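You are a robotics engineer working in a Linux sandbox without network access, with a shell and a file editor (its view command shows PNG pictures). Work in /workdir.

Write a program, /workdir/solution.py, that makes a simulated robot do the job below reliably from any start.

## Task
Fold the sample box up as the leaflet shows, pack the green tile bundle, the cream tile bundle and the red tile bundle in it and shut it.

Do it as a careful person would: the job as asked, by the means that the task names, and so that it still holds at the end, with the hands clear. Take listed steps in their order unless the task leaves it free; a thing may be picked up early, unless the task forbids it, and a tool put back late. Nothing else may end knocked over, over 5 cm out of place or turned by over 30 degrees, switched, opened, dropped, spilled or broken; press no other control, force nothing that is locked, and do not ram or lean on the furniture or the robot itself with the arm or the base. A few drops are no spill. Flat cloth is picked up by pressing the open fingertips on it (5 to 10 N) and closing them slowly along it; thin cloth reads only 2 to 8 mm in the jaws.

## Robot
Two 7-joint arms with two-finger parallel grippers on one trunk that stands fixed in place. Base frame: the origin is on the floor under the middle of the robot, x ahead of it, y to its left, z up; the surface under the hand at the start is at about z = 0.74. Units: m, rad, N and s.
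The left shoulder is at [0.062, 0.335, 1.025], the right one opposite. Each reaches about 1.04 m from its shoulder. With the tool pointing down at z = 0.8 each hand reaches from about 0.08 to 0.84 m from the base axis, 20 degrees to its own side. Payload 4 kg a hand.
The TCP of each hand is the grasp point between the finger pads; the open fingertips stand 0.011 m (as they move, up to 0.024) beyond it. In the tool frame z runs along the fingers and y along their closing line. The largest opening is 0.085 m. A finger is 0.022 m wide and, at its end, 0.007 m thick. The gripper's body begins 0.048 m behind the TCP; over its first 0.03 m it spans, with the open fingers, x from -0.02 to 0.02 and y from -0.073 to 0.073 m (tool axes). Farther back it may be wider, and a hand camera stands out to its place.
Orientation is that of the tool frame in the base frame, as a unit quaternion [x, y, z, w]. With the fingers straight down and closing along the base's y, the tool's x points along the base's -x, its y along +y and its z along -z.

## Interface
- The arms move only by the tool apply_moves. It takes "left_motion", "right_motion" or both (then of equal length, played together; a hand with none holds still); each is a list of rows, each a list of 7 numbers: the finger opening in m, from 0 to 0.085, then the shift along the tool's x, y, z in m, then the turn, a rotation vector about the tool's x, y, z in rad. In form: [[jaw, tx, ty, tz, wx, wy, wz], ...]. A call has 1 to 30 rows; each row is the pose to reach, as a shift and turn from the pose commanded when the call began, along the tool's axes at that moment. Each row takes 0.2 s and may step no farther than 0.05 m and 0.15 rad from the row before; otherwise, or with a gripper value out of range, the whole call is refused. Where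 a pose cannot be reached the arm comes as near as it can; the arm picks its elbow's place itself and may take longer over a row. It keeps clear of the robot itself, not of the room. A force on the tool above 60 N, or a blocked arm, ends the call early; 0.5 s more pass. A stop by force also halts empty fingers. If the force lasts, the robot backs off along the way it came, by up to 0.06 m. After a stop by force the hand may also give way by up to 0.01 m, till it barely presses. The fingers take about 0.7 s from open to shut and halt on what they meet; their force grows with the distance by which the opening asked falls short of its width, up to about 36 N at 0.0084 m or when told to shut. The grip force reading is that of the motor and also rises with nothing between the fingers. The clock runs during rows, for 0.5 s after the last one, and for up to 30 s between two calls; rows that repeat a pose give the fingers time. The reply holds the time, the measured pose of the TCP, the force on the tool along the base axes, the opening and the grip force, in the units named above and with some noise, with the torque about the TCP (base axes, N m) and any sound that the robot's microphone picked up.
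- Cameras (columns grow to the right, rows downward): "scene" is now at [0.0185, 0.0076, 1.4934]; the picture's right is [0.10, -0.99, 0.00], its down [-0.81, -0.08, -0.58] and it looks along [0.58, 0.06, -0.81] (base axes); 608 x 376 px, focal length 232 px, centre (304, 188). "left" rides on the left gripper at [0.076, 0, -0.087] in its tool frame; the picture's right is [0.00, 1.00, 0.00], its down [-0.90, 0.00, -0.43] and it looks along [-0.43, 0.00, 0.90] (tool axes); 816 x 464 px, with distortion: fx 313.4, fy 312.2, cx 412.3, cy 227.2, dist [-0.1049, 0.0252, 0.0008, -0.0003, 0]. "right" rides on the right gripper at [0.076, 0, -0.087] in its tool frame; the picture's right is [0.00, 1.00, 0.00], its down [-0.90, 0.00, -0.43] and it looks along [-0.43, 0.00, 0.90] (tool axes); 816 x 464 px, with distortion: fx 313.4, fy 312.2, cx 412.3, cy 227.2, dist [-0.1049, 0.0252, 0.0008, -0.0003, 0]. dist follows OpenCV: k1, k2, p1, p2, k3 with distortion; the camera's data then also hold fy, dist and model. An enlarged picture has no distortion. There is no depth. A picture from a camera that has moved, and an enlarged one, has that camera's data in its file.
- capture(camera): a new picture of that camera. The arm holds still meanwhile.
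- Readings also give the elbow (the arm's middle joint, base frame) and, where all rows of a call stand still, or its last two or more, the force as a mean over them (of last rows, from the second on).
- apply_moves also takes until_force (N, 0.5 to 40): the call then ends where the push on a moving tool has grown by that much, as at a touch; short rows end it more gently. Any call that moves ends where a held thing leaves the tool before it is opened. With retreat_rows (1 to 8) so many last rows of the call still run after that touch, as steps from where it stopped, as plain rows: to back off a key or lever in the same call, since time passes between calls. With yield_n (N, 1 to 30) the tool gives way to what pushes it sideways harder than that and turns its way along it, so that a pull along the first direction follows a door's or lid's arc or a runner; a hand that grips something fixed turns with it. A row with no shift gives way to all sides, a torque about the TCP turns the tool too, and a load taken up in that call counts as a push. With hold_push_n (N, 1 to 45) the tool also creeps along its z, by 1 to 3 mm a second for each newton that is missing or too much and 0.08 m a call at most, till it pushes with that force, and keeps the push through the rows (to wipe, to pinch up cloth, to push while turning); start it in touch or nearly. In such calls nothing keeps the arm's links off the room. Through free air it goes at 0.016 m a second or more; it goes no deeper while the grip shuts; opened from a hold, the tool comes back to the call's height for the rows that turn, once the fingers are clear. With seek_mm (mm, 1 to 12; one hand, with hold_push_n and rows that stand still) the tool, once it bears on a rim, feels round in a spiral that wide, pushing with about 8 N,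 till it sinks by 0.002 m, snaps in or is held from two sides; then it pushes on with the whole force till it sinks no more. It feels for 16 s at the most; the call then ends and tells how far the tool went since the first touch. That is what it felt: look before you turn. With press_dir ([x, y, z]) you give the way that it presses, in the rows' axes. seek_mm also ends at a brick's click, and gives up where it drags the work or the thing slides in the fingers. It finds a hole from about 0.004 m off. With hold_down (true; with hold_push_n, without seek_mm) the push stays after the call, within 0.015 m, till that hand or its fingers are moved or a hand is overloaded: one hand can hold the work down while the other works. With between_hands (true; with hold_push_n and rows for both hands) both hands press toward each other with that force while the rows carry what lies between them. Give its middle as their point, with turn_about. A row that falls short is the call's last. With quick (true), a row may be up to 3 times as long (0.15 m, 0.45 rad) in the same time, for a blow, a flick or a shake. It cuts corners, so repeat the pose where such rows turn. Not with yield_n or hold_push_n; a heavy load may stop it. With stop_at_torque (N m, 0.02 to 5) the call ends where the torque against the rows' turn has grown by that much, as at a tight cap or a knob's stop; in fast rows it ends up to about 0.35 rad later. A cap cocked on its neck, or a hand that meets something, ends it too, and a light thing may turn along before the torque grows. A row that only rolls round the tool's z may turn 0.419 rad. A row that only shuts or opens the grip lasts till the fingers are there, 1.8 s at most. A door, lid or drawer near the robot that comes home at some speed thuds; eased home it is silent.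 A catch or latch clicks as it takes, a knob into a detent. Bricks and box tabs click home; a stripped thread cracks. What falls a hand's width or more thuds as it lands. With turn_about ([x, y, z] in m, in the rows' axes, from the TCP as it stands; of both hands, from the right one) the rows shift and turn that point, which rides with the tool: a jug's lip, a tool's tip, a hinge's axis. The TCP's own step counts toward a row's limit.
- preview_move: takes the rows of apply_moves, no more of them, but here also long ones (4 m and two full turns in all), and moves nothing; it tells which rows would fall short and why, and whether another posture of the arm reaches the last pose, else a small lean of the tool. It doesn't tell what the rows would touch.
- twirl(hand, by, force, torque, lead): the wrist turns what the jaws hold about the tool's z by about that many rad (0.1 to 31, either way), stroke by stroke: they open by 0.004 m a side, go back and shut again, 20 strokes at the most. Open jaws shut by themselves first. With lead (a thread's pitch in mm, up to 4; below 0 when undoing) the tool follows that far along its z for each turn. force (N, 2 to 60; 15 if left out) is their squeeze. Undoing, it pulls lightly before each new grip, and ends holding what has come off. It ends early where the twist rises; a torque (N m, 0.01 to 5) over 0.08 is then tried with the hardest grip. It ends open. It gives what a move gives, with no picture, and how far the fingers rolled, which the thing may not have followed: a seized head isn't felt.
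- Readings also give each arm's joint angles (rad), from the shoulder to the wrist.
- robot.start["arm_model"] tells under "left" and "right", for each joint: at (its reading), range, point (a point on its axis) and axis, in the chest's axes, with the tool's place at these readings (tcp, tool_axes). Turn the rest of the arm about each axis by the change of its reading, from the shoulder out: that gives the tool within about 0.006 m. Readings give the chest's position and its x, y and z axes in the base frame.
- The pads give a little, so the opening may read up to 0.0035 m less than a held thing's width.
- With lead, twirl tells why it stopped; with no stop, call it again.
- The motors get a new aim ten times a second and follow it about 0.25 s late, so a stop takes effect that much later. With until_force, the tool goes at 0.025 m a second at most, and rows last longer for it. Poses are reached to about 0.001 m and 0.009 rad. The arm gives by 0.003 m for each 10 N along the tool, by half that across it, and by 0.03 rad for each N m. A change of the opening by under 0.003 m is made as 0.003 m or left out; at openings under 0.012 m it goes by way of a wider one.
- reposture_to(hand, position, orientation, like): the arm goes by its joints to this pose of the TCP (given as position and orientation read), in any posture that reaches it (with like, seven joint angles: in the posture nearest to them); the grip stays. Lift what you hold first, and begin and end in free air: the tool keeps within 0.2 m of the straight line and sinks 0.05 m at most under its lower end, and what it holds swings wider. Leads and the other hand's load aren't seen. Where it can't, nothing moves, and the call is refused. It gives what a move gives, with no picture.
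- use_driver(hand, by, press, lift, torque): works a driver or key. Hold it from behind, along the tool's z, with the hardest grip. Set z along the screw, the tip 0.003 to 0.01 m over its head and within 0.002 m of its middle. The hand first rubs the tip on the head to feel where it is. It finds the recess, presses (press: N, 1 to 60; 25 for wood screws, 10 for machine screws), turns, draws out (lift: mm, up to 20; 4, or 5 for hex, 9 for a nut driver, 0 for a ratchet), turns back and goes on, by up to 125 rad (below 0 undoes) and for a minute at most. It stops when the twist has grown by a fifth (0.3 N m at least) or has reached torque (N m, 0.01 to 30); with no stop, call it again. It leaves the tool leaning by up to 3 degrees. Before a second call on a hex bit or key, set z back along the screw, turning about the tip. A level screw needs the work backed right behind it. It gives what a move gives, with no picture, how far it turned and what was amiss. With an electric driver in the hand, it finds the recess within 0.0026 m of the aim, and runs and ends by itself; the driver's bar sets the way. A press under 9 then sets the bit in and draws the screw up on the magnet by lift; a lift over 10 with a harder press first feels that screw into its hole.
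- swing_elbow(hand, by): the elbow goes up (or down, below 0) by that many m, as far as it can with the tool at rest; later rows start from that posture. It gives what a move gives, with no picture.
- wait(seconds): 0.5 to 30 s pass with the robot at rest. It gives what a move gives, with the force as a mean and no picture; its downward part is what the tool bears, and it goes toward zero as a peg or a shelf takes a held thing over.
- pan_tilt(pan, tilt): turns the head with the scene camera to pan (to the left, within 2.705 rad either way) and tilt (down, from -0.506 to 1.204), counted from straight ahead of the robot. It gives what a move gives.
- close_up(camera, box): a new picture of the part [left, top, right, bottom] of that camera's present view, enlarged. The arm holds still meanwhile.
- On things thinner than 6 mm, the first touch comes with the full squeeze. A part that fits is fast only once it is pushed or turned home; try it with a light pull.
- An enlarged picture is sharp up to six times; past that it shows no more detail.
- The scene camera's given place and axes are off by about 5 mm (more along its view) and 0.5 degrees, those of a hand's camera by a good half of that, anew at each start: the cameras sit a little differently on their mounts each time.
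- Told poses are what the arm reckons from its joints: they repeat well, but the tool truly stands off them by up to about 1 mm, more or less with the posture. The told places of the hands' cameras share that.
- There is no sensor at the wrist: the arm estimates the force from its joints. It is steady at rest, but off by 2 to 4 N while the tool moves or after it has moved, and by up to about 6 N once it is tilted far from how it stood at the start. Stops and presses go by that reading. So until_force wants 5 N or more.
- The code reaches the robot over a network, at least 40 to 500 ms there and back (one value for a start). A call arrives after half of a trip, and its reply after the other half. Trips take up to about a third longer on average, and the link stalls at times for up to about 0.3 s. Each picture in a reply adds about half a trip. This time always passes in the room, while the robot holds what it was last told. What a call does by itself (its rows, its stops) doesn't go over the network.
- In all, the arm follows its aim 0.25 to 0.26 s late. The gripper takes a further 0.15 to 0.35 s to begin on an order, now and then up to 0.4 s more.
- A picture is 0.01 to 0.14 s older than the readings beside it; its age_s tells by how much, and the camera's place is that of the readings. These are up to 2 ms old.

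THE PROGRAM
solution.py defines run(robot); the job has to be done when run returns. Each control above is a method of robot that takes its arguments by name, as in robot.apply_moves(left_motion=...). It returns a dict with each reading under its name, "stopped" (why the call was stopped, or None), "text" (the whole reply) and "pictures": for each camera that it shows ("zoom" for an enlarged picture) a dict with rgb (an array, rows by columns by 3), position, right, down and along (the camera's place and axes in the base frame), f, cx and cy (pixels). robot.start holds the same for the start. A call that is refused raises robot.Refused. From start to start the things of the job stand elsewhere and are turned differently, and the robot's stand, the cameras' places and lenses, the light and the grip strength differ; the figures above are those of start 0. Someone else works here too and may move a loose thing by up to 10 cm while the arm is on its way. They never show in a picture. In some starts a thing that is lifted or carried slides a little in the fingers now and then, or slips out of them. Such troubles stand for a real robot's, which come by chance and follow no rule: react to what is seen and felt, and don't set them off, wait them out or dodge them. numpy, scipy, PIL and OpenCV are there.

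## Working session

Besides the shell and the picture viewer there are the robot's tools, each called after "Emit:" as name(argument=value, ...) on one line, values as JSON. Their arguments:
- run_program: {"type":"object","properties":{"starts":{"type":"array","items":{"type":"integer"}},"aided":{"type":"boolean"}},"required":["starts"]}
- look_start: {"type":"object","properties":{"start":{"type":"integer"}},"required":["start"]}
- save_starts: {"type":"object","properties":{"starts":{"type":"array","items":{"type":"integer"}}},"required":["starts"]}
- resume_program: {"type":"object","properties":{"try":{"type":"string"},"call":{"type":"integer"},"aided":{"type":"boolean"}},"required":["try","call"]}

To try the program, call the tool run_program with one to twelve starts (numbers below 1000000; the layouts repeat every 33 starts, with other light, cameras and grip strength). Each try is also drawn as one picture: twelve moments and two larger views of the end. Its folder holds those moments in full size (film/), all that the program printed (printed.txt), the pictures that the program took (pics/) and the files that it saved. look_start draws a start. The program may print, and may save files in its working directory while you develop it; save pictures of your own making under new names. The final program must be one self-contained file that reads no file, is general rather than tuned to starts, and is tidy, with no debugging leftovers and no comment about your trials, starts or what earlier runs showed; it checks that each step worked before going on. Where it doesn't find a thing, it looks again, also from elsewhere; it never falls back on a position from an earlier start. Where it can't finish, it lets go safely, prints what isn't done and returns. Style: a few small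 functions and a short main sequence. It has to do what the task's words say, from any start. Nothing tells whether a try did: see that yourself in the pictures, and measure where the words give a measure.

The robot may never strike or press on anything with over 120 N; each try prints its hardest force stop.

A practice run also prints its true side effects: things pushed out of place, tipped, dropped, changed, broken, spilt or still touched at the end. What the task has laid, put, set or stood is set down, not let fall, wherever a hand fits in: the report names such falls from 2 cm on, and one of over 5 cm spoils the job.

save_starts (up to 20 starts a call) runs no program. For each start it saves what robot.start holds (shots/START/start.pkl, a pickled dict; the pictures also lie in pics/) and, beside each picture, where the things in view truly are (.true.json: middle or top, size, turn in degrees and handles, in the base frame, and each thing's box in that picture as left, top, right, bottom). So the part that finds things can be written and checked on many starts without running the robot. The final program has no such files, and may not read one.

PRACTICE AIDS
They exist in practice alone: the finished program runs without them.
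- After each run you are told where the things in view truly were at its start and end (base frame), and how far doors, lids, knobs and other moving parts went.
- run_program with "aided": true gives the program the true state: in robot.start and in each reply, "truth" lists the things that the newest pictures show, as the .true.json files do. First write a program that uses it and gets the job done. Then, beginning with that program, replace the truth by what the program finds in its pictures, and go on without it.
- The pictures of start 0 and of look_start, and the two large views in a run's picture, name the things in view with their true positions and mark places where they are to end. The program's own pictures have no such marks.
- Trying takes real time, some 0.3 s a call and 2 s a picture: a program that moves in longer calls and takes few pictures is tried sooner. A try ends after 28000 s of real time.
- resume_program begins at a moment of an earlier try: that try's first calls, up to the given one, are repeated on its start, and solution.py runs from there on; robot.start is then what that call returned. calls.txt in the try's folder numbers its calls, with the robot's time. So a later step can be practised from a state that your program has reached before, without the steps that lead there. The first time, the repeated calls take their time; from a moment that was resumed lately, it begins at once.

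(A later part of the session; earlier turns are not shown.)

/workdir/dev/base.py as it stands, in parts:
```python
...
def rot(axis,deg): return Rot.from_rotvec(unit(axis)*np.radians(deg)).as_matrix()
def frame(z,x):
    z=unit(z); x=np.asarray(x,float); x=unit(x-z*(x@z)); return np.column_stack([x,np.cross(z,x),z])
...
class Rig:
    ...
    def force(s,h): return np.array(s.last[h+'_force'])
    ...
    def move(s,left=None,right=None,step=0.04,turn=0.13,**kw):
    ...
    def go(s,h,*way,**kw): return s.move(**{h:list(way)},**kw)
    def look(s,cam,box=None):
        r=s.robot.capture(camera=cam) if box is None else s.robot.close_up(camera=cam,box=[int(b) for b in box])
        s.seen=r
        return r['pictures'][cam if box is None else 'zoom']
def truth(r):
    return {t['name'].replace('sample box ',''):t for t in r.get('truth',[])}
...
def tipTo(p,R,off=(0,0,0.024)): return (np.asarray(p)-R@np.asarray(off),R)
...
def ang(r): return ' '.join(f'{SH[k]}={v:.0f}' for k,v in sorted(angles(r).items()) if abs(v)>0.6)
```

View /tmp/a.png

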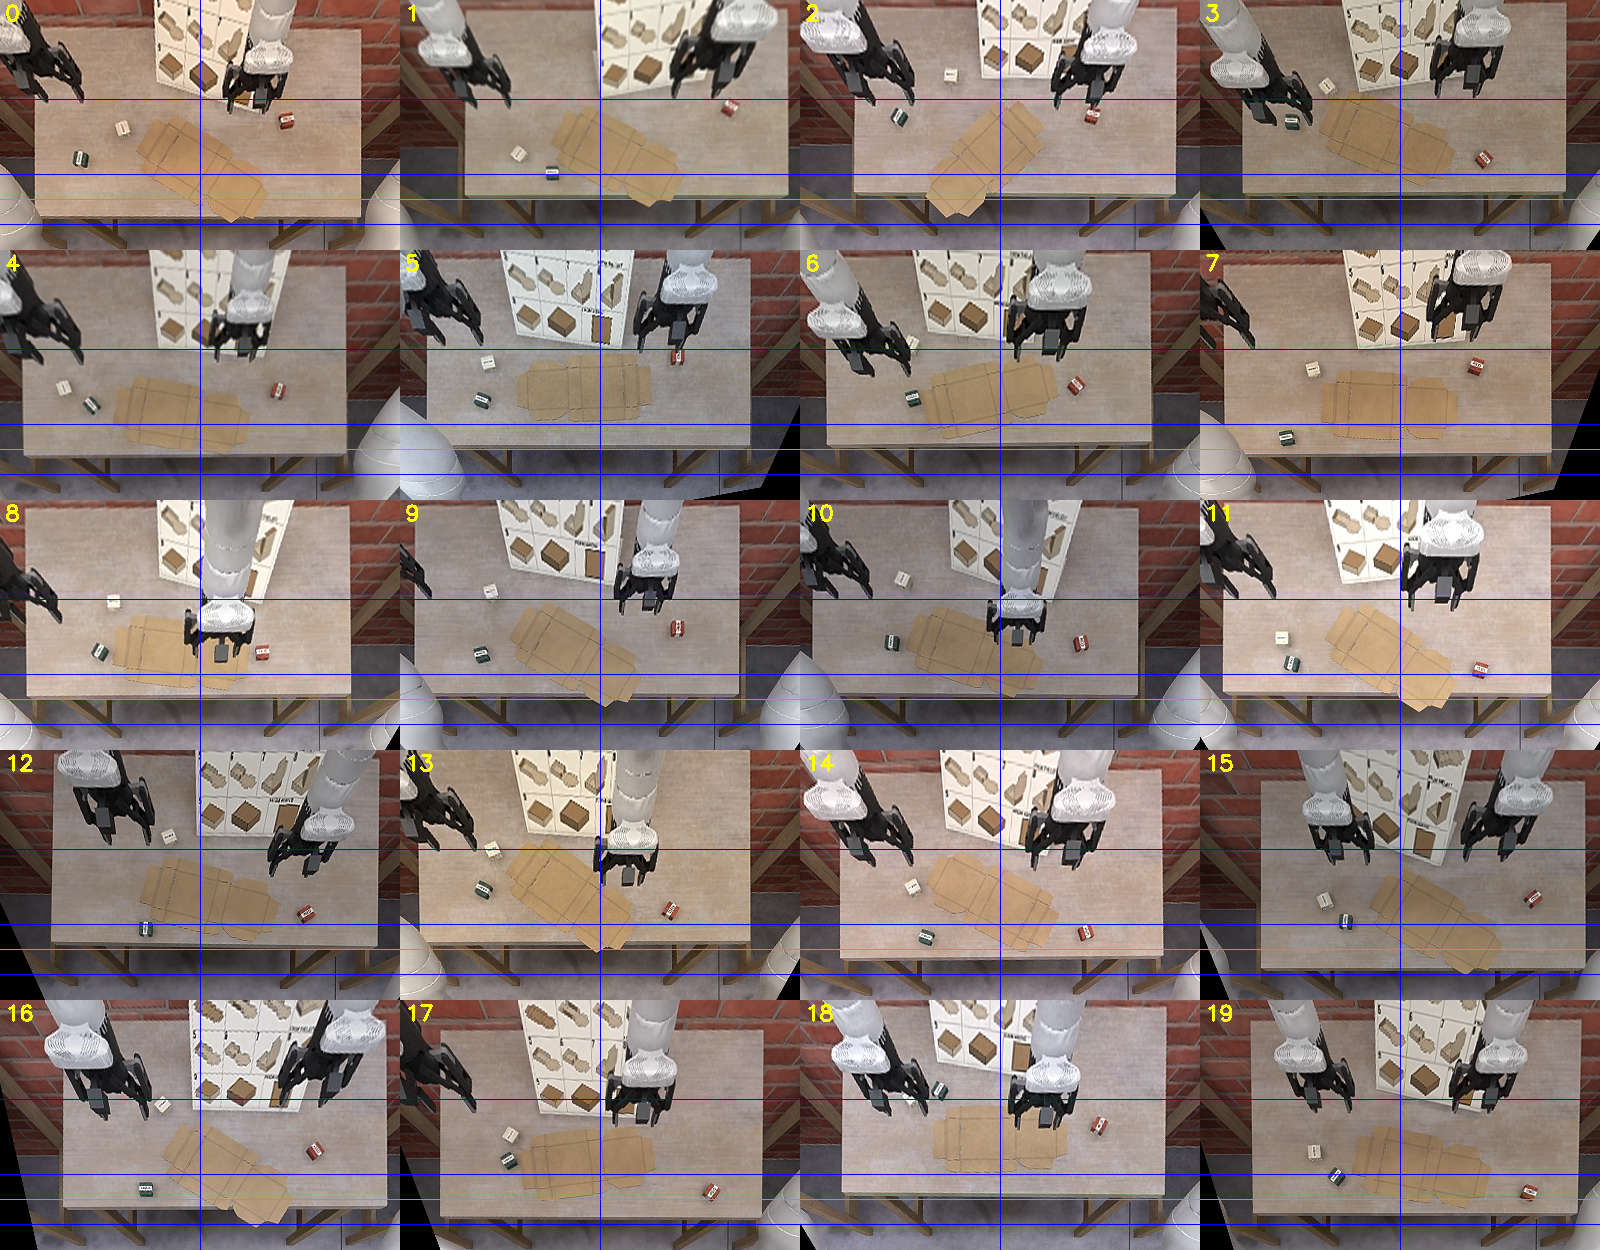

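```bash
cd /workdir/dev; cat >> base.py <<'EOF'
class Box:
    def __init__(s,g): s.g=g; s.update(g.last)
    def update(s,r=None):
        T=truth(r or s.g.last); b=T['sample box']; s.o=np.array([*b['centre'][:2],0.74]); a=b['yaw']
        ds=[(np.array(T[k]['pivot'][:2])-s.o[:2],y) for k,y in(('back wall',0.0865),('front wall',-0.0865)) if k in T]
        s.yaw=a; s.B=rot(Z,a); return s
    def W(s,x,y,z): return s.o+s.B@[x,y,z]
    def tip(s,h,off=(0,0,0.024)):
        p,R=s.g.pose(h); return np.round(1000*s.B.T@(p+R@off-s.o),1)
    def R(s,z,x): return frame(s.B@z,s.B@x)
def pose(r):
    b=truth(r).get('sample box'); return b and (b['centre'],b['yaw'],b['tilt'])
EOF
cat > e3.py <<'EOF'
def run(robot):
    g=Rig(robot); b=Box(g); W=b.W
    off=(0,0,0.011)
    R=b.R([0,0,-1],[-1,0,0])
    g.go('left',(*tipTo(W(0,0.07,0.2),R,off),0.085)) if 0 else None
    g.move(right=[([0.45,-0.3,1.0],g.cmd['right'][1],0)],left=[(*tipTo(W(0,0.07,0.2),R,off),0.085)])
    g.go('left',tipTo(W(0,0.07,0.01),R,off)); g.go('left',tipTo(W(0,0.07,-0.003),R,off),step=0.004); print(g.force('left'),b.tip('left',off))
    R2=frame(-Z,[1,0,0])
    g.go('left',tipTo([0.475,0.05,0.737],R2,off),step=0.01); print(g.force('left'),pose(g.last))
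    g.go('left',tipTo([0.475,0.05,0.80],R2,off)); b.update()
    RL=b.R([0,0,-1],[-1,-0.5,0])
    g.go('left',(*tipTo(W(-0.01,-0.05,0.06),RL),0),tipTo(W(-0.01,-0.05,0.008),RL))
    g.go('left',tipTo(W(-0.01,-0.05,0.002),RL),tipTo(W(-0.004,-0.052,-0.010),RL),step=0.004); print(b.tip('left'),g.force('left'))
    g.look('scene')
    RR=b.R([-0.5,0,-1],[0,1,0])
    g.go('right',tipTo(W(0.17,0.04,0.1),RR),tipTo(W(0.16,0.04,-0.02),RR))
    for x,z in((0.135,-0.02),(0.125,-0.015),(0.12,-0.005),(0.115,0.005),(0.11,0.015),(0.10,0.025),(0.09,0.03),(0.075,0.03),(0.06,0.03),(0.05,0.03),(0.04,0.025)):
        g.go('right',*[tipTo(W(x,0.04,z),RR)]*3,step=0.01); a=ang(g.last); f=g.force('right'); t=b.tip('right')
        if x<0.09: 
            RR=b.R([-0.2,0,-1],[0,1,0])
        g.go('right',*[tipTo(W(0.16,0.04,z),RR)]*3,step=0.02); print(t,a,f,'  back',ang(g.last),g.force('right'))
    g.look('scene',[230,120,400,280])
    g.last=robot.wait(seconds=30); print(ang(g.last))
    g.last=robot.wait(seconds=30); print(ang(g.last))
EOF
cat base.py e3.py > ../solution.py
```

```text
(no output)
```

Emit:
run_program(starts=[7], aided=true)

```text
start 7: the program ran to its end; ended at 146 s after 36 calls; force stops 0; side effects: sb box is still touched; picture: runs/014_start7/film.png
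truly, at the start (base frame, m): sample box middle [0.57, 0.118, 0.741], turned 177.0 degrees; green tile bundle middle [0.436, 0.445, 0.749], turned -169.0 degrees; sample box inside top [0.57, 0.116, 0.743], turned 177.0 degrees; cream tile bundle middle [0.699, 0.339, 0.749], turned 15.0 degrees; red tile bundle middle [0.713, -0.296, 0.749], turned 161.0 degrees; sample box lid middle [0.558, -0.101, 0.741], turned to 0.0 degrees (shut 90.0, open 0.0); sample box right lid wing middle [0.461, -0.099, 0.741], turned to 0.0 degrees (shut 90.0, open 0.0); sample box lid flap middle [0.552, -0.204, 0.741], turned to 0.0 degrees (shut 90.0, open 0.0); sample box left lid wing middle [0.654, -0.11, 0.741], turned to 0.0 degrees (shut 90.0, open 0.0); sample box back wall middle [0.564, 0.006, 0.741], turned to -0.0 degrees (shut 90.0, open 0.0); sample box right back ear middle [0.457, 0.012, 0.741], turned to 0.0 degrees (shut 90.0, open 0.0); sample box left back ear middle [0.671, 0.0, 0.741], turned to 0.0 degrees (shut 90.0, open 0.0); sample box inner wall middle [0.579, 0.287, 0.741], turned to -0.0 degrees (shut 90.0, open 0.0); sample box right front ear middle [0.469, 0.236, 0.741], turned to -0.0 degrees (shut 90.0, open 0.0); sample box wall top middle [0.578, 0.259, 0.741], turned to -0.0 degrees (shut 90.0, open 0.0); sample box front wall middle [0.576, 0.23, 0.741], turned to -0.0 degrees (shut 90.0, open 0.0)
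truly, at the end (base frame, m): sample box middle [0.507, 0.12, 0.741], turned -178.0 degrees; green tile bundle middle [0.436, 0.445, 0.749], turned -169.0 degrees; sample box inside top [0.507, 0.118, 0.743], turned -178.0 degrees; cream tile bundle middle [0.699, 0.339, 0.749], turned 15.0 degrees; red tile bundle middle [0.713, -0.296, 0.749], turned 161.0 degrees; sample box front wall middle [0.504, 0.232, 0.742], turned to 0.1 degrees (shut 90.0, open 0.0); sample box right side middle [0.4, 0.116, 0.741], turned to 0.0 degrees (shut 90.0, open 0.0); sample box wall top middle [0.503, 0.261, 0.742], turned to -0.0 degrees (shut 90.0, open 0.0); sample box left side middle [0.614, 0.123, 0.742], turned to 0.2 degrees (shut 90.0, open 0.0); sample box right back ear middle [0.404, 0.005, 0.742], turned to 0.1 degrees (shut 90.0, open 0.0); sample box left front ear middle [0.611, 0.236, 0.742], turned to 0.0 degrees (shut 90.0, open 0.0); sample box inner wall middle [0.502, 0.289, 0.742], turned to -0.0 degrees (shut 90.0, open 0.0); sample box right front ear middle [0.397, 0.229, 0.742], turned to 0.0 degrees (shut 90.0, open 0.0); sample box back wall middle [0.511, 0.008, 0.741], turned to 0.0 degrees (shut 90.0, open 0.0); sample box left back ear middle [0.618, 0.012, 0.742], turned to 0.1 degrees (shut 90.0, open 0.0); sample box right lid wing middle [0.418, -0.106, 0.742], turned to 0.1 degrees (shut 90.0, open 0.0)
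truly, parts that move: sample box lid turns from 90 (shut) to 0 (open) degrees: 0 at the start, 0 to 0 on the way, -0 at the end; sample box right lid wing turns from 90 (shut) to 0 (open) degrees: 0 at the start, 0 to 0.1 on the way, 0.1 at the end; sample box lid flap turns from 90 (shut) to 0 (open) degrees: 0 at the start, 0 to 0 on the way, 0 at the end; sample box left lid wing turns from 90 (shut) to 0 (open) degrees: 0 at the start, 0 to 0.1 on the way, 0.1 at the end; sample box back wall turns from 90 (shut) to 0 (open) degrees: -0 at the start, -0 to -0 on the way, 0 at the end; sample box right back ear turns from 90 (shut) to 0 (open) degrees: 0 at the start, 0 to 0.1 on the way, 0.1 at the end; sample box left back ear turns from 90 (shut) to 0 (open) degrees: 0 at the start, 0 to 0.2 on the way, 0.1 at the end; sample box inner wall turns from 90 (shut) to 0 (open) degrees: -0 at the start, -0 to -0 on the way, -0 at the end
[-3.3  1.7  9.2] [-1.1 70.   2. ]
[3.2 0.5 6.6] ([0.501, 0.118, 0.741], 178.0, 0)
[-10.8 -50.    2.1] [ 0.2  0.1 20.7]
[135.4  39.6 -19.8]  [-1.2  0.7  1.1]   back  [1.8 0.8 1. ]
[131.1  41.9 -16.5] RS=1 [-9.4 -3.7 -1.2]   back RS=1 [1.3 0.3 1.5]
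[127.3  42.7  -7.1] RS=2 [-11.7  -5.   -0.5]   back RS=1 [ 0.8 -1.   1.9]
[115.5  39.7   5. ]  [-2.5 -0.6  1.4]   back  [ 0.8 -0.5  2.9]
[110.3  39.5  15.3]  [ 1.7 -1.7  0.6]   back  [ 0.9 -0.6  1.5]
[99.7 39.4 24.9]  [-0.5 -2.5  1.4]   back  [ 2.4 -2.3  2.1]
[90.2 39.5 30.4]  [-0.5 -0.2  1.6]   back  [ 2.  -2.   0.5]
[74.9 40.1 30.2]  [ 0.6 -0.3  0.4]   back  [-0.2 -0.9  1.1]
[60.4 39.8 30. ]  [ 0.7 -1.8  0.7]   back  [ 0.5 -2.5  0.9]
[50.4 39.9 30.5]  [ 0.2 -0.8  1. ]   back  [ 0.7 -0.7 -0.6]
[39.9 39.7 25.5]  [-1.  -2.   1.5]   back  [ 0.9 -1.1  1.1]
```

```bash
cd /workdir/dev; cat > e3.py <<'EOF'
def run(robot):
    g=Rig(robot); b=Box(g); W=b.W
    off=(0,0,0.011)
    R=frame(-Z,[1,0,0])
    g.move(right=[([0.45,-0.3,1.0],g.cmd['right'][1],0)],left=[(*tipTo(W(0,0.07,0.2),R,off),0.085)])
    for jaw,off,z,step in((0.085,(0,0,0.011),-0.008,0.004),(0.0,(0,0,0.024),-0.003,0.004),(0.0,(0,0,0.024),-0.008,0.015)):
        b.update(); o=b.o.copy()
        g.go('left',(*tipTo(W(0,0.07,0.04),R,off),jaw),tipTo(W(0,0.07,0.01),R,off)); g.go('left',tipTo(W(0,0.07,z),R,off),step=0.004); f=g.force('left'); t=b.tip('left',off)
        g.go('left',tipTo(W(0,0.07,z)-[0.035,0,0],R,off),step=step); print(jaw,z,step,f,g.force('left'),b.tip('left',off)-t,1000*(np.array(pose(g.last)[0])-o),pose(g.last)[1])
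        g.go('left',(g.cmd['left'][0]+[0,0,0.04],R))
    b.update(); print(pose(g.last))
    g.go('left',tipTo(W(-0.15,0.07,0.04),R),tipTo(W(-0.15,0.07,-0.0005),R))
    g.go('left',tipTo([0.46+0.1328+0.011,W(-0.15,0.07,0)[1],0.7395],R),step=0.01);  print(pose(g.last),g.force('left'))
    g.go('left',(g.cmd['left'][0]+[0.005,0,0.04],R)); b.update()
    RL=b.R([0,0,-1],[-1,-0.5,0])
    g.go('left',(*tipTo(W(-0.01,-0.05,0.06),RL),0),tipTo(W(-0.01,-0.05,0.008),RL))
    g.go('left',tipTo(W(-0.01,-0.05,0.002),RL),tipTo(W(-0.004,-0.052,-0.010),RL),step=0.004); print(b.tip('left'),g.force('left'))
    g.look('scene')
    RR=b.R([-0.7,0,-1],[0,1,0])
    g.go('right',tipTo(W(0.17,0.04,0.1),RR),tipTo(W(0.16,0.04,-0.02),RR))
    for x,z in((0.122,-0.02),(0.115,-0.01),(0.11,0.0),(0.105,0.01),(0.10,0.02),(0.09,0.03),(0.075,0.03),(0.06,0.03),(0.05,0.03),(0.04,0.025)):
        g.go('right',*[tipTo(W(x,0.04,z),RR)]*3,step=0.01); a=ang(g.last); f=g.force('right'); t=b.tip('right')
        if x<0.101: 
            RR=b.R([-0.3,0,-1],[0,1,0])
        g.go('right',*[tipTo(W(0.14,0.04,z-0.02),RR)]*3,step=0.02); print(t,a,f,'  back',ang(g.last),g.force('right'))
    g.look('scene',[230,120,400,280])
    g.last=robot.wait(seconds=30); print(ang(g.last))
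EOF
cat base.py e3.py > ../solution.py
```

```text
(no output)
```

Emit:
run_program(starts=[7], aided=true)

```text
start 7: the program ran to its end; ended at 113 s after 44 calls; force stops 0; side effects: sb box is still touched; picture: runs/015_start7/film.png
truly, at the start (base frame, m): sample box middle [0.57, 0.118, 0.741], turned 177.0 degrees; green tile bundle middle [0.436, 0.445, 0.749], turned -169.0 degrees; sample box inside top [0.57, 0.116, 0.743], turned 177.0 degrees; cream tile bundle middle [0.699, 0.339, 0.749], turned 15.0 degrees; red tile bundle middle [0.713, -0.296, 0.749], turned 161.0 degrees; sample box lid middle [0.558, -0.101, 0.741], turned to 0.0 degrees (shut 90.0, open 0.0); sample box right lid wing middle [0.461, -0.099, 0.741], turned to 0.0 degrees (shut 90.0, open 0.0); sample box lid flap middle [0.552, -0.204, 0.741], turned to 0.0 degrees (shut 90.0, open 0.0); sample box left lid wing middle [0.654, -0.11, 0.741], turned to 0.0 degrees (shut 90.0, open 0.0); sample box back wall middle [0.564, 0.006, 0.741], turned to -0.0 degrees (shut 90.0, open 0.0); sample box right back ear middle [0.457, 0.012, 0.741], turned to 0.0 degrees (shut 90.0, open 0.0); sample box left back ear middle [0.671, 0.0, 0.741], turned to 0.0 degrees (shut 90.0, open 0.0); sample box inner wall middle [0.579, 0.287, 0.741], turned to -0.0 degrees (shut 90.0, open 0.0); sample box right front ear middle [0.469, 0.236, 0.741], turned to -0.0 degrees (shut 90.0, open 0.0); sample box wall top middle [0.578, 0.259, 0.741], turned to -0.0 degrees (shut 90.0, open 0.0); sample box front wall middle [0.576, 0.23, 0.741], turned to -0.0 degrees (shut 90.0, open 0.0)
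truly, at the end (base frame, m): sample box middle [0.467, 0.117, 0.741], turned 174.0 degrees; green tile bundle middle [0.436, 0.445, 0.749], turned -169.0 degrees; sample box inside top [0.467, 0.116, 0.743], turned 174.0 degrees; cream tile bundle middle [0.699, 0.339, 0.749], turned 15.0 degrees; red tile bundle middle [0.713, -0.296, 0.749], turned 161.0 degrees; sample box right side middle [0.36, 0.128, 0.742], turned to 0.2 degrees (shut 90.0, open 0.0); sample box front wall middle [0.478, 0.229, 0.742], turned to 0.0 degrees (shut 90.0, open 0.0); sample box right back ear middle [0.35, 0.016, 0.742], turned to 0.1 degrees (shut 90.0, open 0.0); sample box wall top middle [0.481, 0.258, 0.742], turned to -0.0 degrees (shut 90.0, open 0.0); sample box left side middle [0.574, 0.107, 0.742], turned to 0.0 degrees (shut 90.0, open 0.0); sample box left front ear middle [0.584, 0.219, 0.742], turned to 0.0 degrees (shut 90.0, open 0.0); sample box inner wall middle [0.483, 0.286, 0.742], turned to -0.0 degrees (shut 90.0, open 0.0); sample box right front ear middle [0.371, 0.24, 0.742], turned to 0.3 degrees (shut 90.0, open 0.0); sample box back wall middle [0.456, 0.006, 0.741], turned to 0.0 degrees (shut 90.0, open 0.0); sample box left back ear middle [0.563, -0.004, 0.742], turned to 0.2 degrees (shut 90.0, open 0.0); sample box right lid wing middle [0.349, -0.095, 0.742], turned to 0.1 degrees (shut 90.0, open 0.0)
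truly, parts that move: sample box lid turns from 90 (shut) to 0 (open) degrees: 0 at the start, -0.1 to 0 on the way, -0 at the end; sample box right lid wing turns from 90 (shut) to 0 (open) degrees: 0 at the start, 0 to 0.1 on the way, 0.1 at the end; sample box lid flap turns from 90 (shut) to 0 (open) degrees: 0 at the start, 0 to 0 on the way, 0 at the end; sample box left lid wing turns from 90 (shut) to 0 (open) degrees: 0 at the start, 0 to 0 on the way, 0 at the end; sample box back wall turns from 90 (shut) to 0 (open) degrees: -0 at the start, -0 to 0.1 on the way, 0 at the end; sample box right back ear turns from 90 (shut) to 0 (open) degrees: 0 at the start, 0 to 0.1 on the way, 0.1 at the end; sample box left back ear turns from 90 (shut) to 0 (open) degrees: 0 at the start, 0 to 0.2 on the way, 0.2 at the end; sample box inner wall turns from 90 (shut) to 0 (open) degrees: -0 at the start, -0 to -0 on the way, -0 at the end
1 0.317 ["right hand out of reach, approached as far as the arm can: row 1 (row 1: the arm would meet the robot's body; short by 0.019 m and 0.035 rad)", "right joints allow a turn about the tool's z of: [0.0, -6.283]"]
[158.5  65.1 107.5]  [ 0.7 -1.6 -0.8]   back  [ 0.7 -1.7 -0.8]
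  SHORT right 0.1279 0.317 ["right hand out of reach, approached as far as the arm can: row 1 (row 1: the arm would meet the robot's body; short by 0.01 m and 0.017 rad)", "right joints allow a turn about the tool's z of: [0.0, -6.283]"]
  SHORT right 0.1413 0.317 ["right hand out of reach, approached as far as the arm can: row 1 (row 1: the arm would meet the robot's body; short by 0.018 m and 0.035 rad)", "right joints allow a turn about the tool's z of: [0.0, -6.283]"]
[158.5  65.1 107.5]  [ 0.8 -1.7 -0.8]   back  [ 0.8 -1.7 -0.7]
  SHORT right 0.1207 0.317 ["right hand out of reach, approached as far as the arm can: row 1 (row 1: the arm would meet the robot's body; short by 0.009 m and 0.017 rad)", "right joints allow a turn about the tool's z of: [0.0, -6.283]"]
  SHORT right 0.1316 0.317 ["right hand out of reach, approached as far as the arm can: row 1 (row 1: the arm would meet the robot's body; short by 0.019 m and 0.052 rad)", "right joints allow a turn about the tool's z of: [0.0, -6.283]"]
[158.5  65.1 107.5]  [ 0.7 -1.7 -0.7]   back  [ 0.7 -1.7 -0.8]
  SHORT right 0.114 0.317 ["right hand out of reach, approached as far as the arm can: row 1 (row 1: the arm would meet the robot's body; short by 0.009 m and 0.035 rad)", "right joints allow a turn about the tool's z of: [0.0, -6.283]"]
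  SHORT right 0.1219 0.317 ["right hand out of reach, approached as far as the arm can: row 1 (row 1: the arm would meet the robot's body; short by 0.017 m and 0.052 rad)", "right joints allow a turn about the tool's z of: [0.0, -6.283]"]
[158.5  65.1 107.5]  [ 0.7 -1.7 -0.8]   back  [ 0.7 -1.6 -0.8]
  SHORT right 0.1082 0.317 ["right hand out of reach, approached as far as the arm can: row 1 (row 1: the arm would meet the robot's body; short by 0.01 m and 0.035 rad)", "right joints allow a turn about the tool's z of: [0.0, -6.283]"]
[158.5  65.1 107.5]  [ 0.7 -1.6 -0.7]   back  [0.1 0.  0.6]
[89.7 40.1 29.4]  [0.2 0.1 0.3]   back  [ 2.  -1.2  2.4]
[75.1 40.2 29.6]  [-0.7 -1.3  1.6]   back  [ 1.  -0.9  0.8]
[59.9 40.  29.4]  [ 0.8 -0.7  1.4]   back  [ 1.6 -1.3  0.8]
[50.  39.9 29.2]  [-0.6 -0.5  1.4]   back  [ 2.  -1.3  1.2]
[39.6 39.7 24.6]  [ 1.1 -0.9  1.2]   back  [ 0.5 -0.2  1.1]
```

```bash
cd /workdir/runs/015_start7; head -8 printed.txt | cut -c1-300; ls film; python3 -c "
from PIL import Image
import glob
f=sorted(glob.glob('film/*.png'))
a=Image.open(f[6]); print(a.size); b=Image.open('pics/000_scene.png')
a.save('/tmp/a.png')"
```

```text
0.085 -0.008 0.004 [-6.7  2.4 16.7] [4.  1.2 9. ] [29.6  1.7 -1.8] [-24.  -2.   1.] 177.0
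  stopped: stopped in row 1 (left hand): the held thing left the tool; the commanded pose is now the measured one
0.0 -0.003 0.004 [-3.8  2.3  8.6] [ 3.4 -0.6  6.2] [31.2  2.4  0.3] [-20.  -2.   1.] 176.0
0.0 -0.008 0.015 [-6.7  3.1 17.8] [ 6.1  0.2 14.8] [27.4  3.4  0. ] [-19.  -1.   1.] 176.0
([0.501, 0.114, 0.741], 176.0, 0)
([0.467, 0.117, 0.741], 174.0, 0) [-0.2  0.4  0. ]
[-10.2 -50.1   1.9] [ 2.2 -1.2 20.8]
  SHORT right 0.1303 0.317 ["right hand out of reach, approached as far as the arm can: row 18 (row 18: the arm would meet the robot's body; short by 0.006 m and 0.07 rad)", "right joints allow a turn about the tool's z of: [0.0, -6.283]"]
00_0s.png
01_7s.png
02_20s.png
03_25s.png
04_36s.png
05_36s.png
06_51s.png
07_57s.png
08_70s.png
09_76s.png
10_113s.png
11_113s.png
(640, 400)
```

View /tmp/a.png

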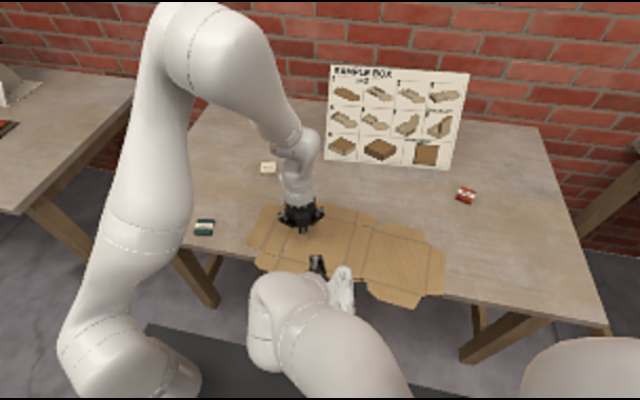

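```bash
cd /workdir/dev; cat > e3.py <<'EOF'
def run(robot):
    g=Rig(robot); b=Box(g); W=b.W
    R=frame(-Z,[1,0,0])
    g.move(right=[([0.45,-0.3,1.0],g.cmd['right'][1],0)],left=[(*tipTo(W(-0.15,0.07,0.2),R),0)])
    g.go('left',tipTo(W(-0.15,0.07,0.01),R),tipTo(W(-0.15,0.07,-0.0005),R))
    g.go('left',tipTo([0.47+0.1328+0.011,W(-0.15,0.07,0)[1],0.7395],R),step=0.01);  print(pose(g.last),g.force('left'))
    g.go('left',(g.cmd['left'][0]+[0.005,0,0.04],R)); b.update()
    RL=b.R([0,0,-1],[-1,-0.5,0])
    g.go('left',(*tipTo(W(-0.01,-0.05,0.06),RL),0),tipTo(W(-0.01,-0.05,0.008),RL))
    g.go('left',tipTo(W(-0.01,-0.05,0.002),RL),tipTo(W(-0.004,-0.052,-0.010),RL),step=0.004); print(b.tip('left'),g.force('left'))
    g.look('scene')
    RR=b.R([-0.4,-0.5,-1],[0,1,0])
    g.go('right',tipTo(W(0.16,0.04,0.1),RR),tipTo(W(0.15,0.04,-0.02),RR))
    for x,z in((0.13,-0.02),(0.122,-0.02),(0.115,-0.01),(0.11,0.0),(0.105,0.01),(0.10,0.02),(0.09,0.03),(0.075,0.03),(0.06,0.03),(0.05,0.03),(0.04,0.025)):
        g.go('right',*[tipTo(W(x,0.04,z),RR)]*3,step=0.01); a=ang(g.last); f=g.force('right'); t=b.tip('right')
        g.go('right',*[tipTo(W(0.145,0.04,z-0.02),RR)]*3,step=0.02); print(t,a,f,'  back',ang(g.last),g.force('right'))
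    g.look('scene',[230,120,400,280])
    g.last=robot.wait(seconds=30); print(ang(g.last))
EOF
cat base.py e3.py > ../solution.py
```

```text
(no output)
```

Emit:
run_program(starts=[7], aided=true)

```text
start 7: the program ran to its end; ended at 108 s after 34 calls; force stops 0; side effects: sb box is still touched; picture: runs/016_start7/film.png
truly, at the start (base frame, m): sample box middle [0.57, 0.118, 0.741], turned 177.0 degrees; green tile bundle middle [0.436, 0.445, 0.749], turned -169.0 degrees; sample box inside top [0.57, 0.116, 0.743], turned 177.0 degrees; cream tile bundle middle [0.699, 0.339, 0.749], turned 15.0 degrees; red tile bundle middle [0.713, -0.296, 0.749], turned 161.0 degrees; sample box lid middle [0.558, -0.101, 0.741], turned to 0.0 degrees (shut 90.0, open 0.0); sample box right lid wing middle [0.461, -0.099, 0.741], turned to 0.0 degrees (shut 90.0, open 0.0); sample box lid flap middle [0.552, -0.204, 0.741], turned to 0.0 degrees (shut 90.0, open 0.0); sample box left lid wing middle [0.654, -0.11, 0.741], turned to 0.0 degrees (shut 90.0, open 0.0); sample box back wall middle [0.564, 0.006, 0.741], turned to -0.0 degrees (shut 90.0, open 0.0); sample box right back ear middle [0.457, 0.012, 0.741], turned to 0.0 degrees (shut 90.0, open 0.0); sample box left back ear middle [0.671, 0.0, 0.741], turned to 0.0 degrees (shut 90.0, open 0.0); sample box inner wall middle [0.579, 0.287, 0.741], turned to -0.0 degrees (shut 90.0, open 0.0); sample box right front ear middle [0.469, 0.236, 0.741], turned to -0.0 degrees (shut 90.0, open 0.0); sample box wall top middle [0.578, 0.259, 0.741], turned to -0.0 degrees (shut 90.0, open 0.0); sample box front wall middle [0.576, 0.23, 0.741], turned to -0.0 degrees (shut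 90.0, open 0.0)
truly, at the end (base frame, m): sample box middle [0.504, 0.126, 0.741], turned -177.0 degrees; green tile bundle middle [0.436, 0.445, 0.749], turned -169.0 degrees; sample box inside top [0.504, 0.125, 0.743], turned -177.0 degrees; cream tile bundle middle [0.699, 0.339, 0.749], turned 15.0 degrees; red tile bundle middle [0.713, -0.296, 0.749], turned 161.0 degrees; sample box front wall middle [0.498, 0.238, 0.742], turned to 0.0 degrees (shut 90.0, open 0.0); sample box right side middle [0.397, 0.121, 0.742], turned to 0.6 degrees (shut 90.0, open 0.0); sample box wall top middle [0.497, 0.267, 0.742], turned to -0.0 degrees (shut 90.0, open 0.0); sample box right back ear middle [0.402, 0.009, 0.742], turned to 0.0 degrees (shut 90.0, open 0.0); sample box left side middle [0.611, 0.132, 0.742], turned to 0.2 degrees (shut 90.0, open 0.0); sample box inner wall middle [0.496, 0.296, 0.742], turned to -0.0 degrees (shut 90.0, open 0.0); sample box left front ear middle [0.605, 0.244, 0.742], turned to 0.1 degrees (shut 90.0, open 0.0); sample box right front ear middle [0.391, 0.233, 0.742], turned to 0.0 degrees (shut 90.0, open 0.0); sample box back wall middle [0.509, 0.014, 0.741], turned to 0.0 degrees (shut 90.0, open 0.0); sample box left back ear middle [0.616, 0.02, 0.742], turned to 0.2 degrees (shut 90.0, open 0.0); sample box right lid wing middle [0.418, -0.101, 0.742], turned to 0.0 degrees (shut 90.0, open 0.0)
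truly, parts that move: sample box lid turns from 90 (shut) to 0 (open) degrees: 0 at the start, 0 to 0 on the way, -0 at the end; sample box right lid wing turns from 90 (shut) to 0 (open) degrees: 0 at the start, 0 to 0 on the way, 0 at the end; sample box lid flap turns from 90 (shut) to 0 (open) degrees: 0 at the start, 0 to 0 on the way, 0 at the end; sample box left lid wing turns from 90 (shut) to 0 (open) degrees: 0 at the start, 0 to 0 on the way, 0 at the end; sample box back wall turns from 90 (shut) to 0 (open) degrees: -0 at the start, -0 to -0 on the way, 0 at the end; sample box right back ear turns from 90 (shut) to 0 (open) degrees: 0 at the start, 0 to 0 on the way, 0 at the end; sample box left back ear turns from 90 (shut) to 0 (open) degrees: 0 at the start, 0 to 0.2 on the way, 0.2 at the end; sample box inner wall turns from 90 (shut) to 0 (open) degrees: -0 at the start, -0 to -0 on the way, -0 at the end
  SHORT left 0.032 0.233 ['left hand out of reach, approached as far as the arm can: row 4 (row 4: joint 4 at its end (1 is at the shoulder); short by 0.015 m and 0.105 rad)', "left joints allow a turn about the tool's z of: [3.665, -2.443]", "right joints allow a turn about the tool's z of: [6.283, -1.222]"]
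([0.487, 0.124, 0.742], 174.0, 0) [1.  0.2 2.2]
[ -9.9 -50.4   2. ] [ 0.5 -1.9 18.8]
[135.8  41.  -21. ]  [-7.3 -1.   1.7]   back  [1.7 0.7 1.6]
[127.7  42.9 -22.5] RS=8 [-8.4 -2.7  0. ]   back RS=1 [2.4 0.2 2.4]
[122.4  44.  -13.6] RS=13 [-10.4  -2.9  -2.8]   back RS=1 [ 1.9 -1.   0.6]
[118.2  44.4  -3.6] RS=12 [-8.8 -5.2 -1.3]   back RS=1 [ 3.3 -2.1  1.4]
[112.   43.    7.3] RS=7 [-8.6 -3.1 -2.3]   back RS=1 [0.9 0.2 2.1]
[100.3  40.3  20.1] RS=1 [ 1.8 -0.9  0.9]   back RS=1 [ 1.7 -0.5  0. ]
[90.1 40.7 29.8] RS=1 [ 0.5 -0.5  0.4]   back RS=1 [ 2.1 -2.6  2.1]
[74.7 40.3 30.1] RS=1 [ 0.5 -1.4 -0.2]   back RS=1 [ 2.  -2.1  0.8]
[60.1 40.2 30.4] RS=1 [ 1.2 -1.   2.5]   back RS=1 [ 2.2 -0.6  1.4]
[49.6 40.2 30.2] RS=1 [1.3 0.1 2. ]   back RS=1 [ 2.7 -0.2  2.1]
[40.3 40.7 24.6] RS=1 [0.4 0.4 1.1]   back RS=1 [0.3 0.7 0.8]
```

```bash
cd /workdir/dev; cat > e3.py <<'EOF'
def run(robot):
    g=Rig(robot); b=Box(g); W=b.W
    R=frame([0.3,-0.1,-1],[1,0,0])
    g.move(right=[([0.45,-0.3,1.0],g.cmd['right'][1],0)],left=[(*tipTo(W(-0.15,0.06,0.15),R),0)])
    g.go('left',tipTo(W(-0.155,0.06,0.01),R),tipTo(W(-0.155,0.06,0.002),R))
    R=frame([0,0,-1],[1,0,0])
    g.go('left',tipTo(W(-0.155,0.06,0.0),R))
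    g.go('left',tipTo([0.465+0.1328+0.011,W(-0.15,0.06,0)[1],0.7395],R),step=0.01);  print(pose(g.last),g.force('left'))
    g.go('left',(g.cmd['left'][0]+[0.005,0,0.04],R)); b.update()
    RL=b.R([0,0,-1],[-1,-0.5,0])
    g.go('left',(*tipTo(W(-0.01,-0.05,0.06),RL),0),tipTo(W(-0.01,-0.05,0.008),RL))
    g.go('left',tipTo(W(-0.01,-0.05,0.002),RL),tipTo(W(-0.004,-0.052,-0.010),RL),step=0.004); print(b.tip('left'),g.force('left'))
    g.look('scene'); b.update()
    RR=b.R([-0.4,-0.4,-1],[-1,0,0]); off=(0.011,0,0.024)
    g.go('right',tipTo(W(0.16,0.05,0.1),RR,off),tipTo(W(0.145,0.05,-0.015),RR,off))
    def at(a):
        ar=np.radians(a); k=min(1,a/60)
        # tip point: 15 mm below the edge at first, on the underside later
        r=0.0515-0.012*k; d=0.015*(1-k)+0.0015
        return tipTo(W(0.0815+r*np.cos(ar)+d*np.sin(ar)-0.0075*(1-k),0.05,0.0015+r*np.sin(ar)-d*np.cos(ar)),RR,off)
    a0=0
    for a in(0,10,20,30,45,60,75,90,105,120,135):
        g.go('right',*[at(x) for x in np.linspace(a0,a,5)],at(a),at(a)); s=ang(g.last); f=g.force('right'); t=b.tip('right',off)
        a0=max(0,a-50)
        g.go('right',*[at(x) for x in np.linspace(a,a0,5)],at(a0),at(a0)); print(a,t,s,f,'  back',ang(g.last),g.force('right'),pose(g.last)[0])
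    g.go('right',at(30))
    g.look('scene',[230,120,400,280]); print(ang(g.seen))
    g.last=robot.wait(seconds=30); print(ang(g.last))
EOF
cat base.py e3.py > ../solution.py
```

```text
(no output)
```

Emit:
run_program(starts=[7], aided=true)

```text
start 7: the program ran to its end; ended at 108 s after 36 calls; force stops 0; side effects: sb box is still touched; picture: runs/017_start7/film.png
truly, at the start (base frame, m): sample box middle [0.57, 0.118, 0.741], turned 177.0 degrees; green tile bundle middle [0.436, 0.445, 0.749], turned -169.0 degrees; sample box inside top [0.57, 0.116, 0.743], turned 177.0 degrees; cream tile bundle middle [0.699, 0.339, 0.749], turned 15.0 degrees; red tile bundle middle [0.713, -0.296, 0.749], turned 161.0 degrees; sample box lid middle [0.558, -0.101, 0.741], turned to 0.0 degrees (shut 90.0, open 0.0); sample box right lid wing middle [0.461, -0.099, 0.741], turned to 0.0 degrees (shut 90.0, open 0.0); sample box lid flap middle [0.552, -0.204, 0.741], turned to 0.0 degrees (shut 90.0, open 0.0); sample box left lid wing middle [0.654, -0.11, 0.741], turned to 0.0 degrees (shut 90.0, open 0.0); sample box back wall middle [0.564, 0.006, 0.741], turned to -0.0 degrees (shut 90.0, open 0.0); sample box right back ear middle [0.457, 0.012, 0.741], turned to 0.0 degrees (shut 90.0, open 0.0); sample box left back ear middle [0.671, 0.0, 0.741], turned to 0.0 degrees (shut 90.0, open 0.0); sample box inner wall middle [0.579, 0.287, 0.741], turned to -0.0 degrees (shut 90.0, open 0.0); sample box right front ear middle [0.469, 0.236, 0.741], turned to -0.0 degrees (shut 90.0, open 0.0); sample box wall top middle [0.578, 0.259, 0.741], turned to -0.0 degrees (shut 90.0, open 0.0); sample box front wall middle [0.576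, 0.23, 0.741], turned to -0.0 degrees (shut 90.0, open 0.0)
truly, at the end (base frame, m): sample box middle [0.47, 0.122, 0.741], turned 177.0 degrees; green tile bundle middle [0.436, 0.445, 0.749], turned -169.0 degrees; sample box inside top [0.469, 0.12, 0.743], turned 177.0 degrees; cream tile bundle middle [0.699, 0.339, 0.749], turned 15.0 degrees; red tile bundle middle [0.713, -0.296, 0.749], turned 161.0 degrees; sample box front wall middle [0.476, 0.234, 0.741], turned to 0.0 degrees (shut 90.0, open 0.0); sample box right side middle [0.379, 0.127, 0.765], turned to 67.9 degrees (shut 90.0, open 0.0); sample box right back ear middle [0.372, 0.016, 0.765], turned to 0.0 degrees (shut 90.0, open 0.0); sample box wall top middle [0.478, 0.263, 0.742], turned to -0.0 degrees (shut 90.0, open 0.0); sample box left side middle [0.577, 0.115, 0.742], turned to 0.1 degrees (shut 90.0, open 0.0); sample box left front ear middle [0.583, 0.228, 0.742], turned to 0.0 degrees (shut 90.0, open 0.0); sample box right front ear middle [0.385, 0.239, 0.765], turned to 0.0 degrees (shut 90.0, open 0.0); sample box inner wall middle [0.48, 0.291, 0.742], turned to -0.0 degrees (shut 90.0, open 0.0); sample box back wall middle [0.463, 0.01, 0.741], turned to 0.0 degrees (shut 90.0, open 0.0); sample box right lid wing middle [0.36, -0.095, 0.741], turned to -0.0 degrees (shut 90.0, open 0.0); sample box left back ear middle [0.57, 0.004, 0.742], turned to 0.1 degrees (shut 90.0, open 0.0)
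truly, parts that move: sample box lid turns from 90 (shut) to 0 (open) degrees: 0 at the start, 0 to 0 on the way, -0 at the end; sample box right lid wing turns from 90 (shut) to 0 (open) degrees: 0 at the start, 0 to 0 on the way, -0 at the end; sample box lid flap turns from 90 (shut) to 0 (open) degrees: 0 at the start, 0 to 0 on the way, 0 at the end; sample box left lid wing turns from 90 (shut) to 0 (open) degrees: 0 at the start, 0 to 0 on the way, 0 at the end; sample box back wall turns from 90 (shut) to 0 (open) degrees: -0 at the start, -0 to -0 on the way, 0 at the end; sample box right back ear turns from 90 (shut) to 0 (open) degrees: 0 at the start, 0 to 0 on the way, 0 at the end; sample box left back ear turns from 90 (shut) to 0 (open) degrees: 0 at the start, 0 to 0.1 on the way, 0.1 at the end; sample box inner wall turns from 90 (shut) to 0 (open) degrees: -0 at the start, -0 to -0 on the way, -0 at the end
([0.47, 0.122, 0.742], 176.0, 0) [ 0.   0.6 -0.4]
[-11.2 -50.1   1.8] [ 1.9 -1.4 20.3]
0 [126.1  50.1 -14.6]  [-2.6 -1.3  0.5]   back  [-2.6 -1.3  0.5] [0.47, 0.122, 0.741]
10 [127.   50.7  -4.6] RS=8 [-2.7 -1.9 -0.6]   back  [-2.8 -1.2  2.8] [0.47, 0.122, 0.741]
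20 [127.3  51.    5.4] RS=16 [-2.7  1.2 -0.3]   back  [-2.3  0.   1. ] [0.47, 0.122, 0.741]
30 [124.1  51.1  15.1] RS=26 [-4.3 -1.1 -0.2]   back RS=10 [-0.4  0.   1.5] [0.47, 0.122, 0.741]
45 [116.2  50.6  27. ] RS=43 [-4.6  0.2 -1.7]   back RS=19 [ 2.4 -0.8  3.7] [0.47, 0.122, 0.741]
60 [104.7  50.5  35.5] RS=59 [-4.6 -0.9 -0.3]   back RS=28 [2.3 0.1 0.3] [0.47, 0.122, 0.741]
75 [95.5 50.4 39.6] RS=71 [-4.  -2.6  0.4]   back RS=35 [0.2 0.1 1.5] [0.47, 0.122, 0.741]
90 [84.7 50.2 41.4] RS=86 [-2.9  0.3  0. ]   back RS=43 [ 1.7 -0.1  0.5] [0.47, 0.122, 0.741]
105 [74.5 49.7 41.1] RS=100 [-2.7  0.   2.3]   back RS=57 [ 3.6 -0.9 -0.2] [0.47, 0.122, 0.741]
120 [64.8 49.9 37.7] RS=116 [-2.3 -0.3  4.1]   back RS=70 [ 2.3 -0.1  2. ] [0.47, 0.122, 0.741]
135 [56.1 49.5 32.3] RS=131 [-1.9  0.4  5.7]   back RS=84 [ 1.  -0.6  0.5] [0.47, 0.122, 0.741]
RS=68
RS=68
```

```bash
cd /workdir/dev; cat /workdir/runs/017_start7/calls.txt | tail -8; cat > e4.py <<'EOF'
def run(robot):
    g=Rig(robot); g.jaw={'left':0,'right':0}; g.look('scene'); b=Box(g); b.update(g.seen); W=b.W
    g.go('left',tipTo(W(-0.004,-0.052,-0.010),g.cmd['left'][1]),step=0.004)
    RR=b.R([-0.4,-0.4,-1],[-1,0,0]); off=(0.011,0,0.024)
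    def at(a):
        ar=np.radians(a); k=min(1,a/60)
        r=0.0515-0.012*k; d=0.015*(1-k)+0.0015
        return tipTo(W(0.0815+r*np.cos(ar)+d*np.sin(ar)-0.0075*(1-k),0.05,0.0015+r*np.sin(ar)-d*np.cos(ar)),RR,off)
    for a,w in((135,20),(135,0),(135,0),(150,0),(165,0),(175,0),(185,0),(185,20)):
        g.go('right',*[at(x) for x in np.linspace(50,a,9)],at(a),at(a)); s=ang(g.last); f=g.force('right'); t=b.tip('right',off)
        if w: g.last=robot.wait(seconds=w); print('   wait',g.force('right'))
        g.go('right',*[at(x) for x in np.linspace(a,50,9)],at(50),at(50)); print(a,t,s,f,'  back',ang(g.last),g.force('right'),pose(g.last)[0])
    g.look('scene',[230,120,400,280]); print(ang(g.seen))
    g.last=robot.wait(seconds=30); print(ang(g.last))
EOF
cat base.py e4.py > ../solution.py
```

```text
29 66.3 s apply_moves
30 68.5 s apply_moves
31 70.7 s apply_moves
32 72.9 s apply_moves
33 75.0 s apply_moves
34 76.2 s apply_moves
35 76.5 s close_up
36 107.4 s wait
```

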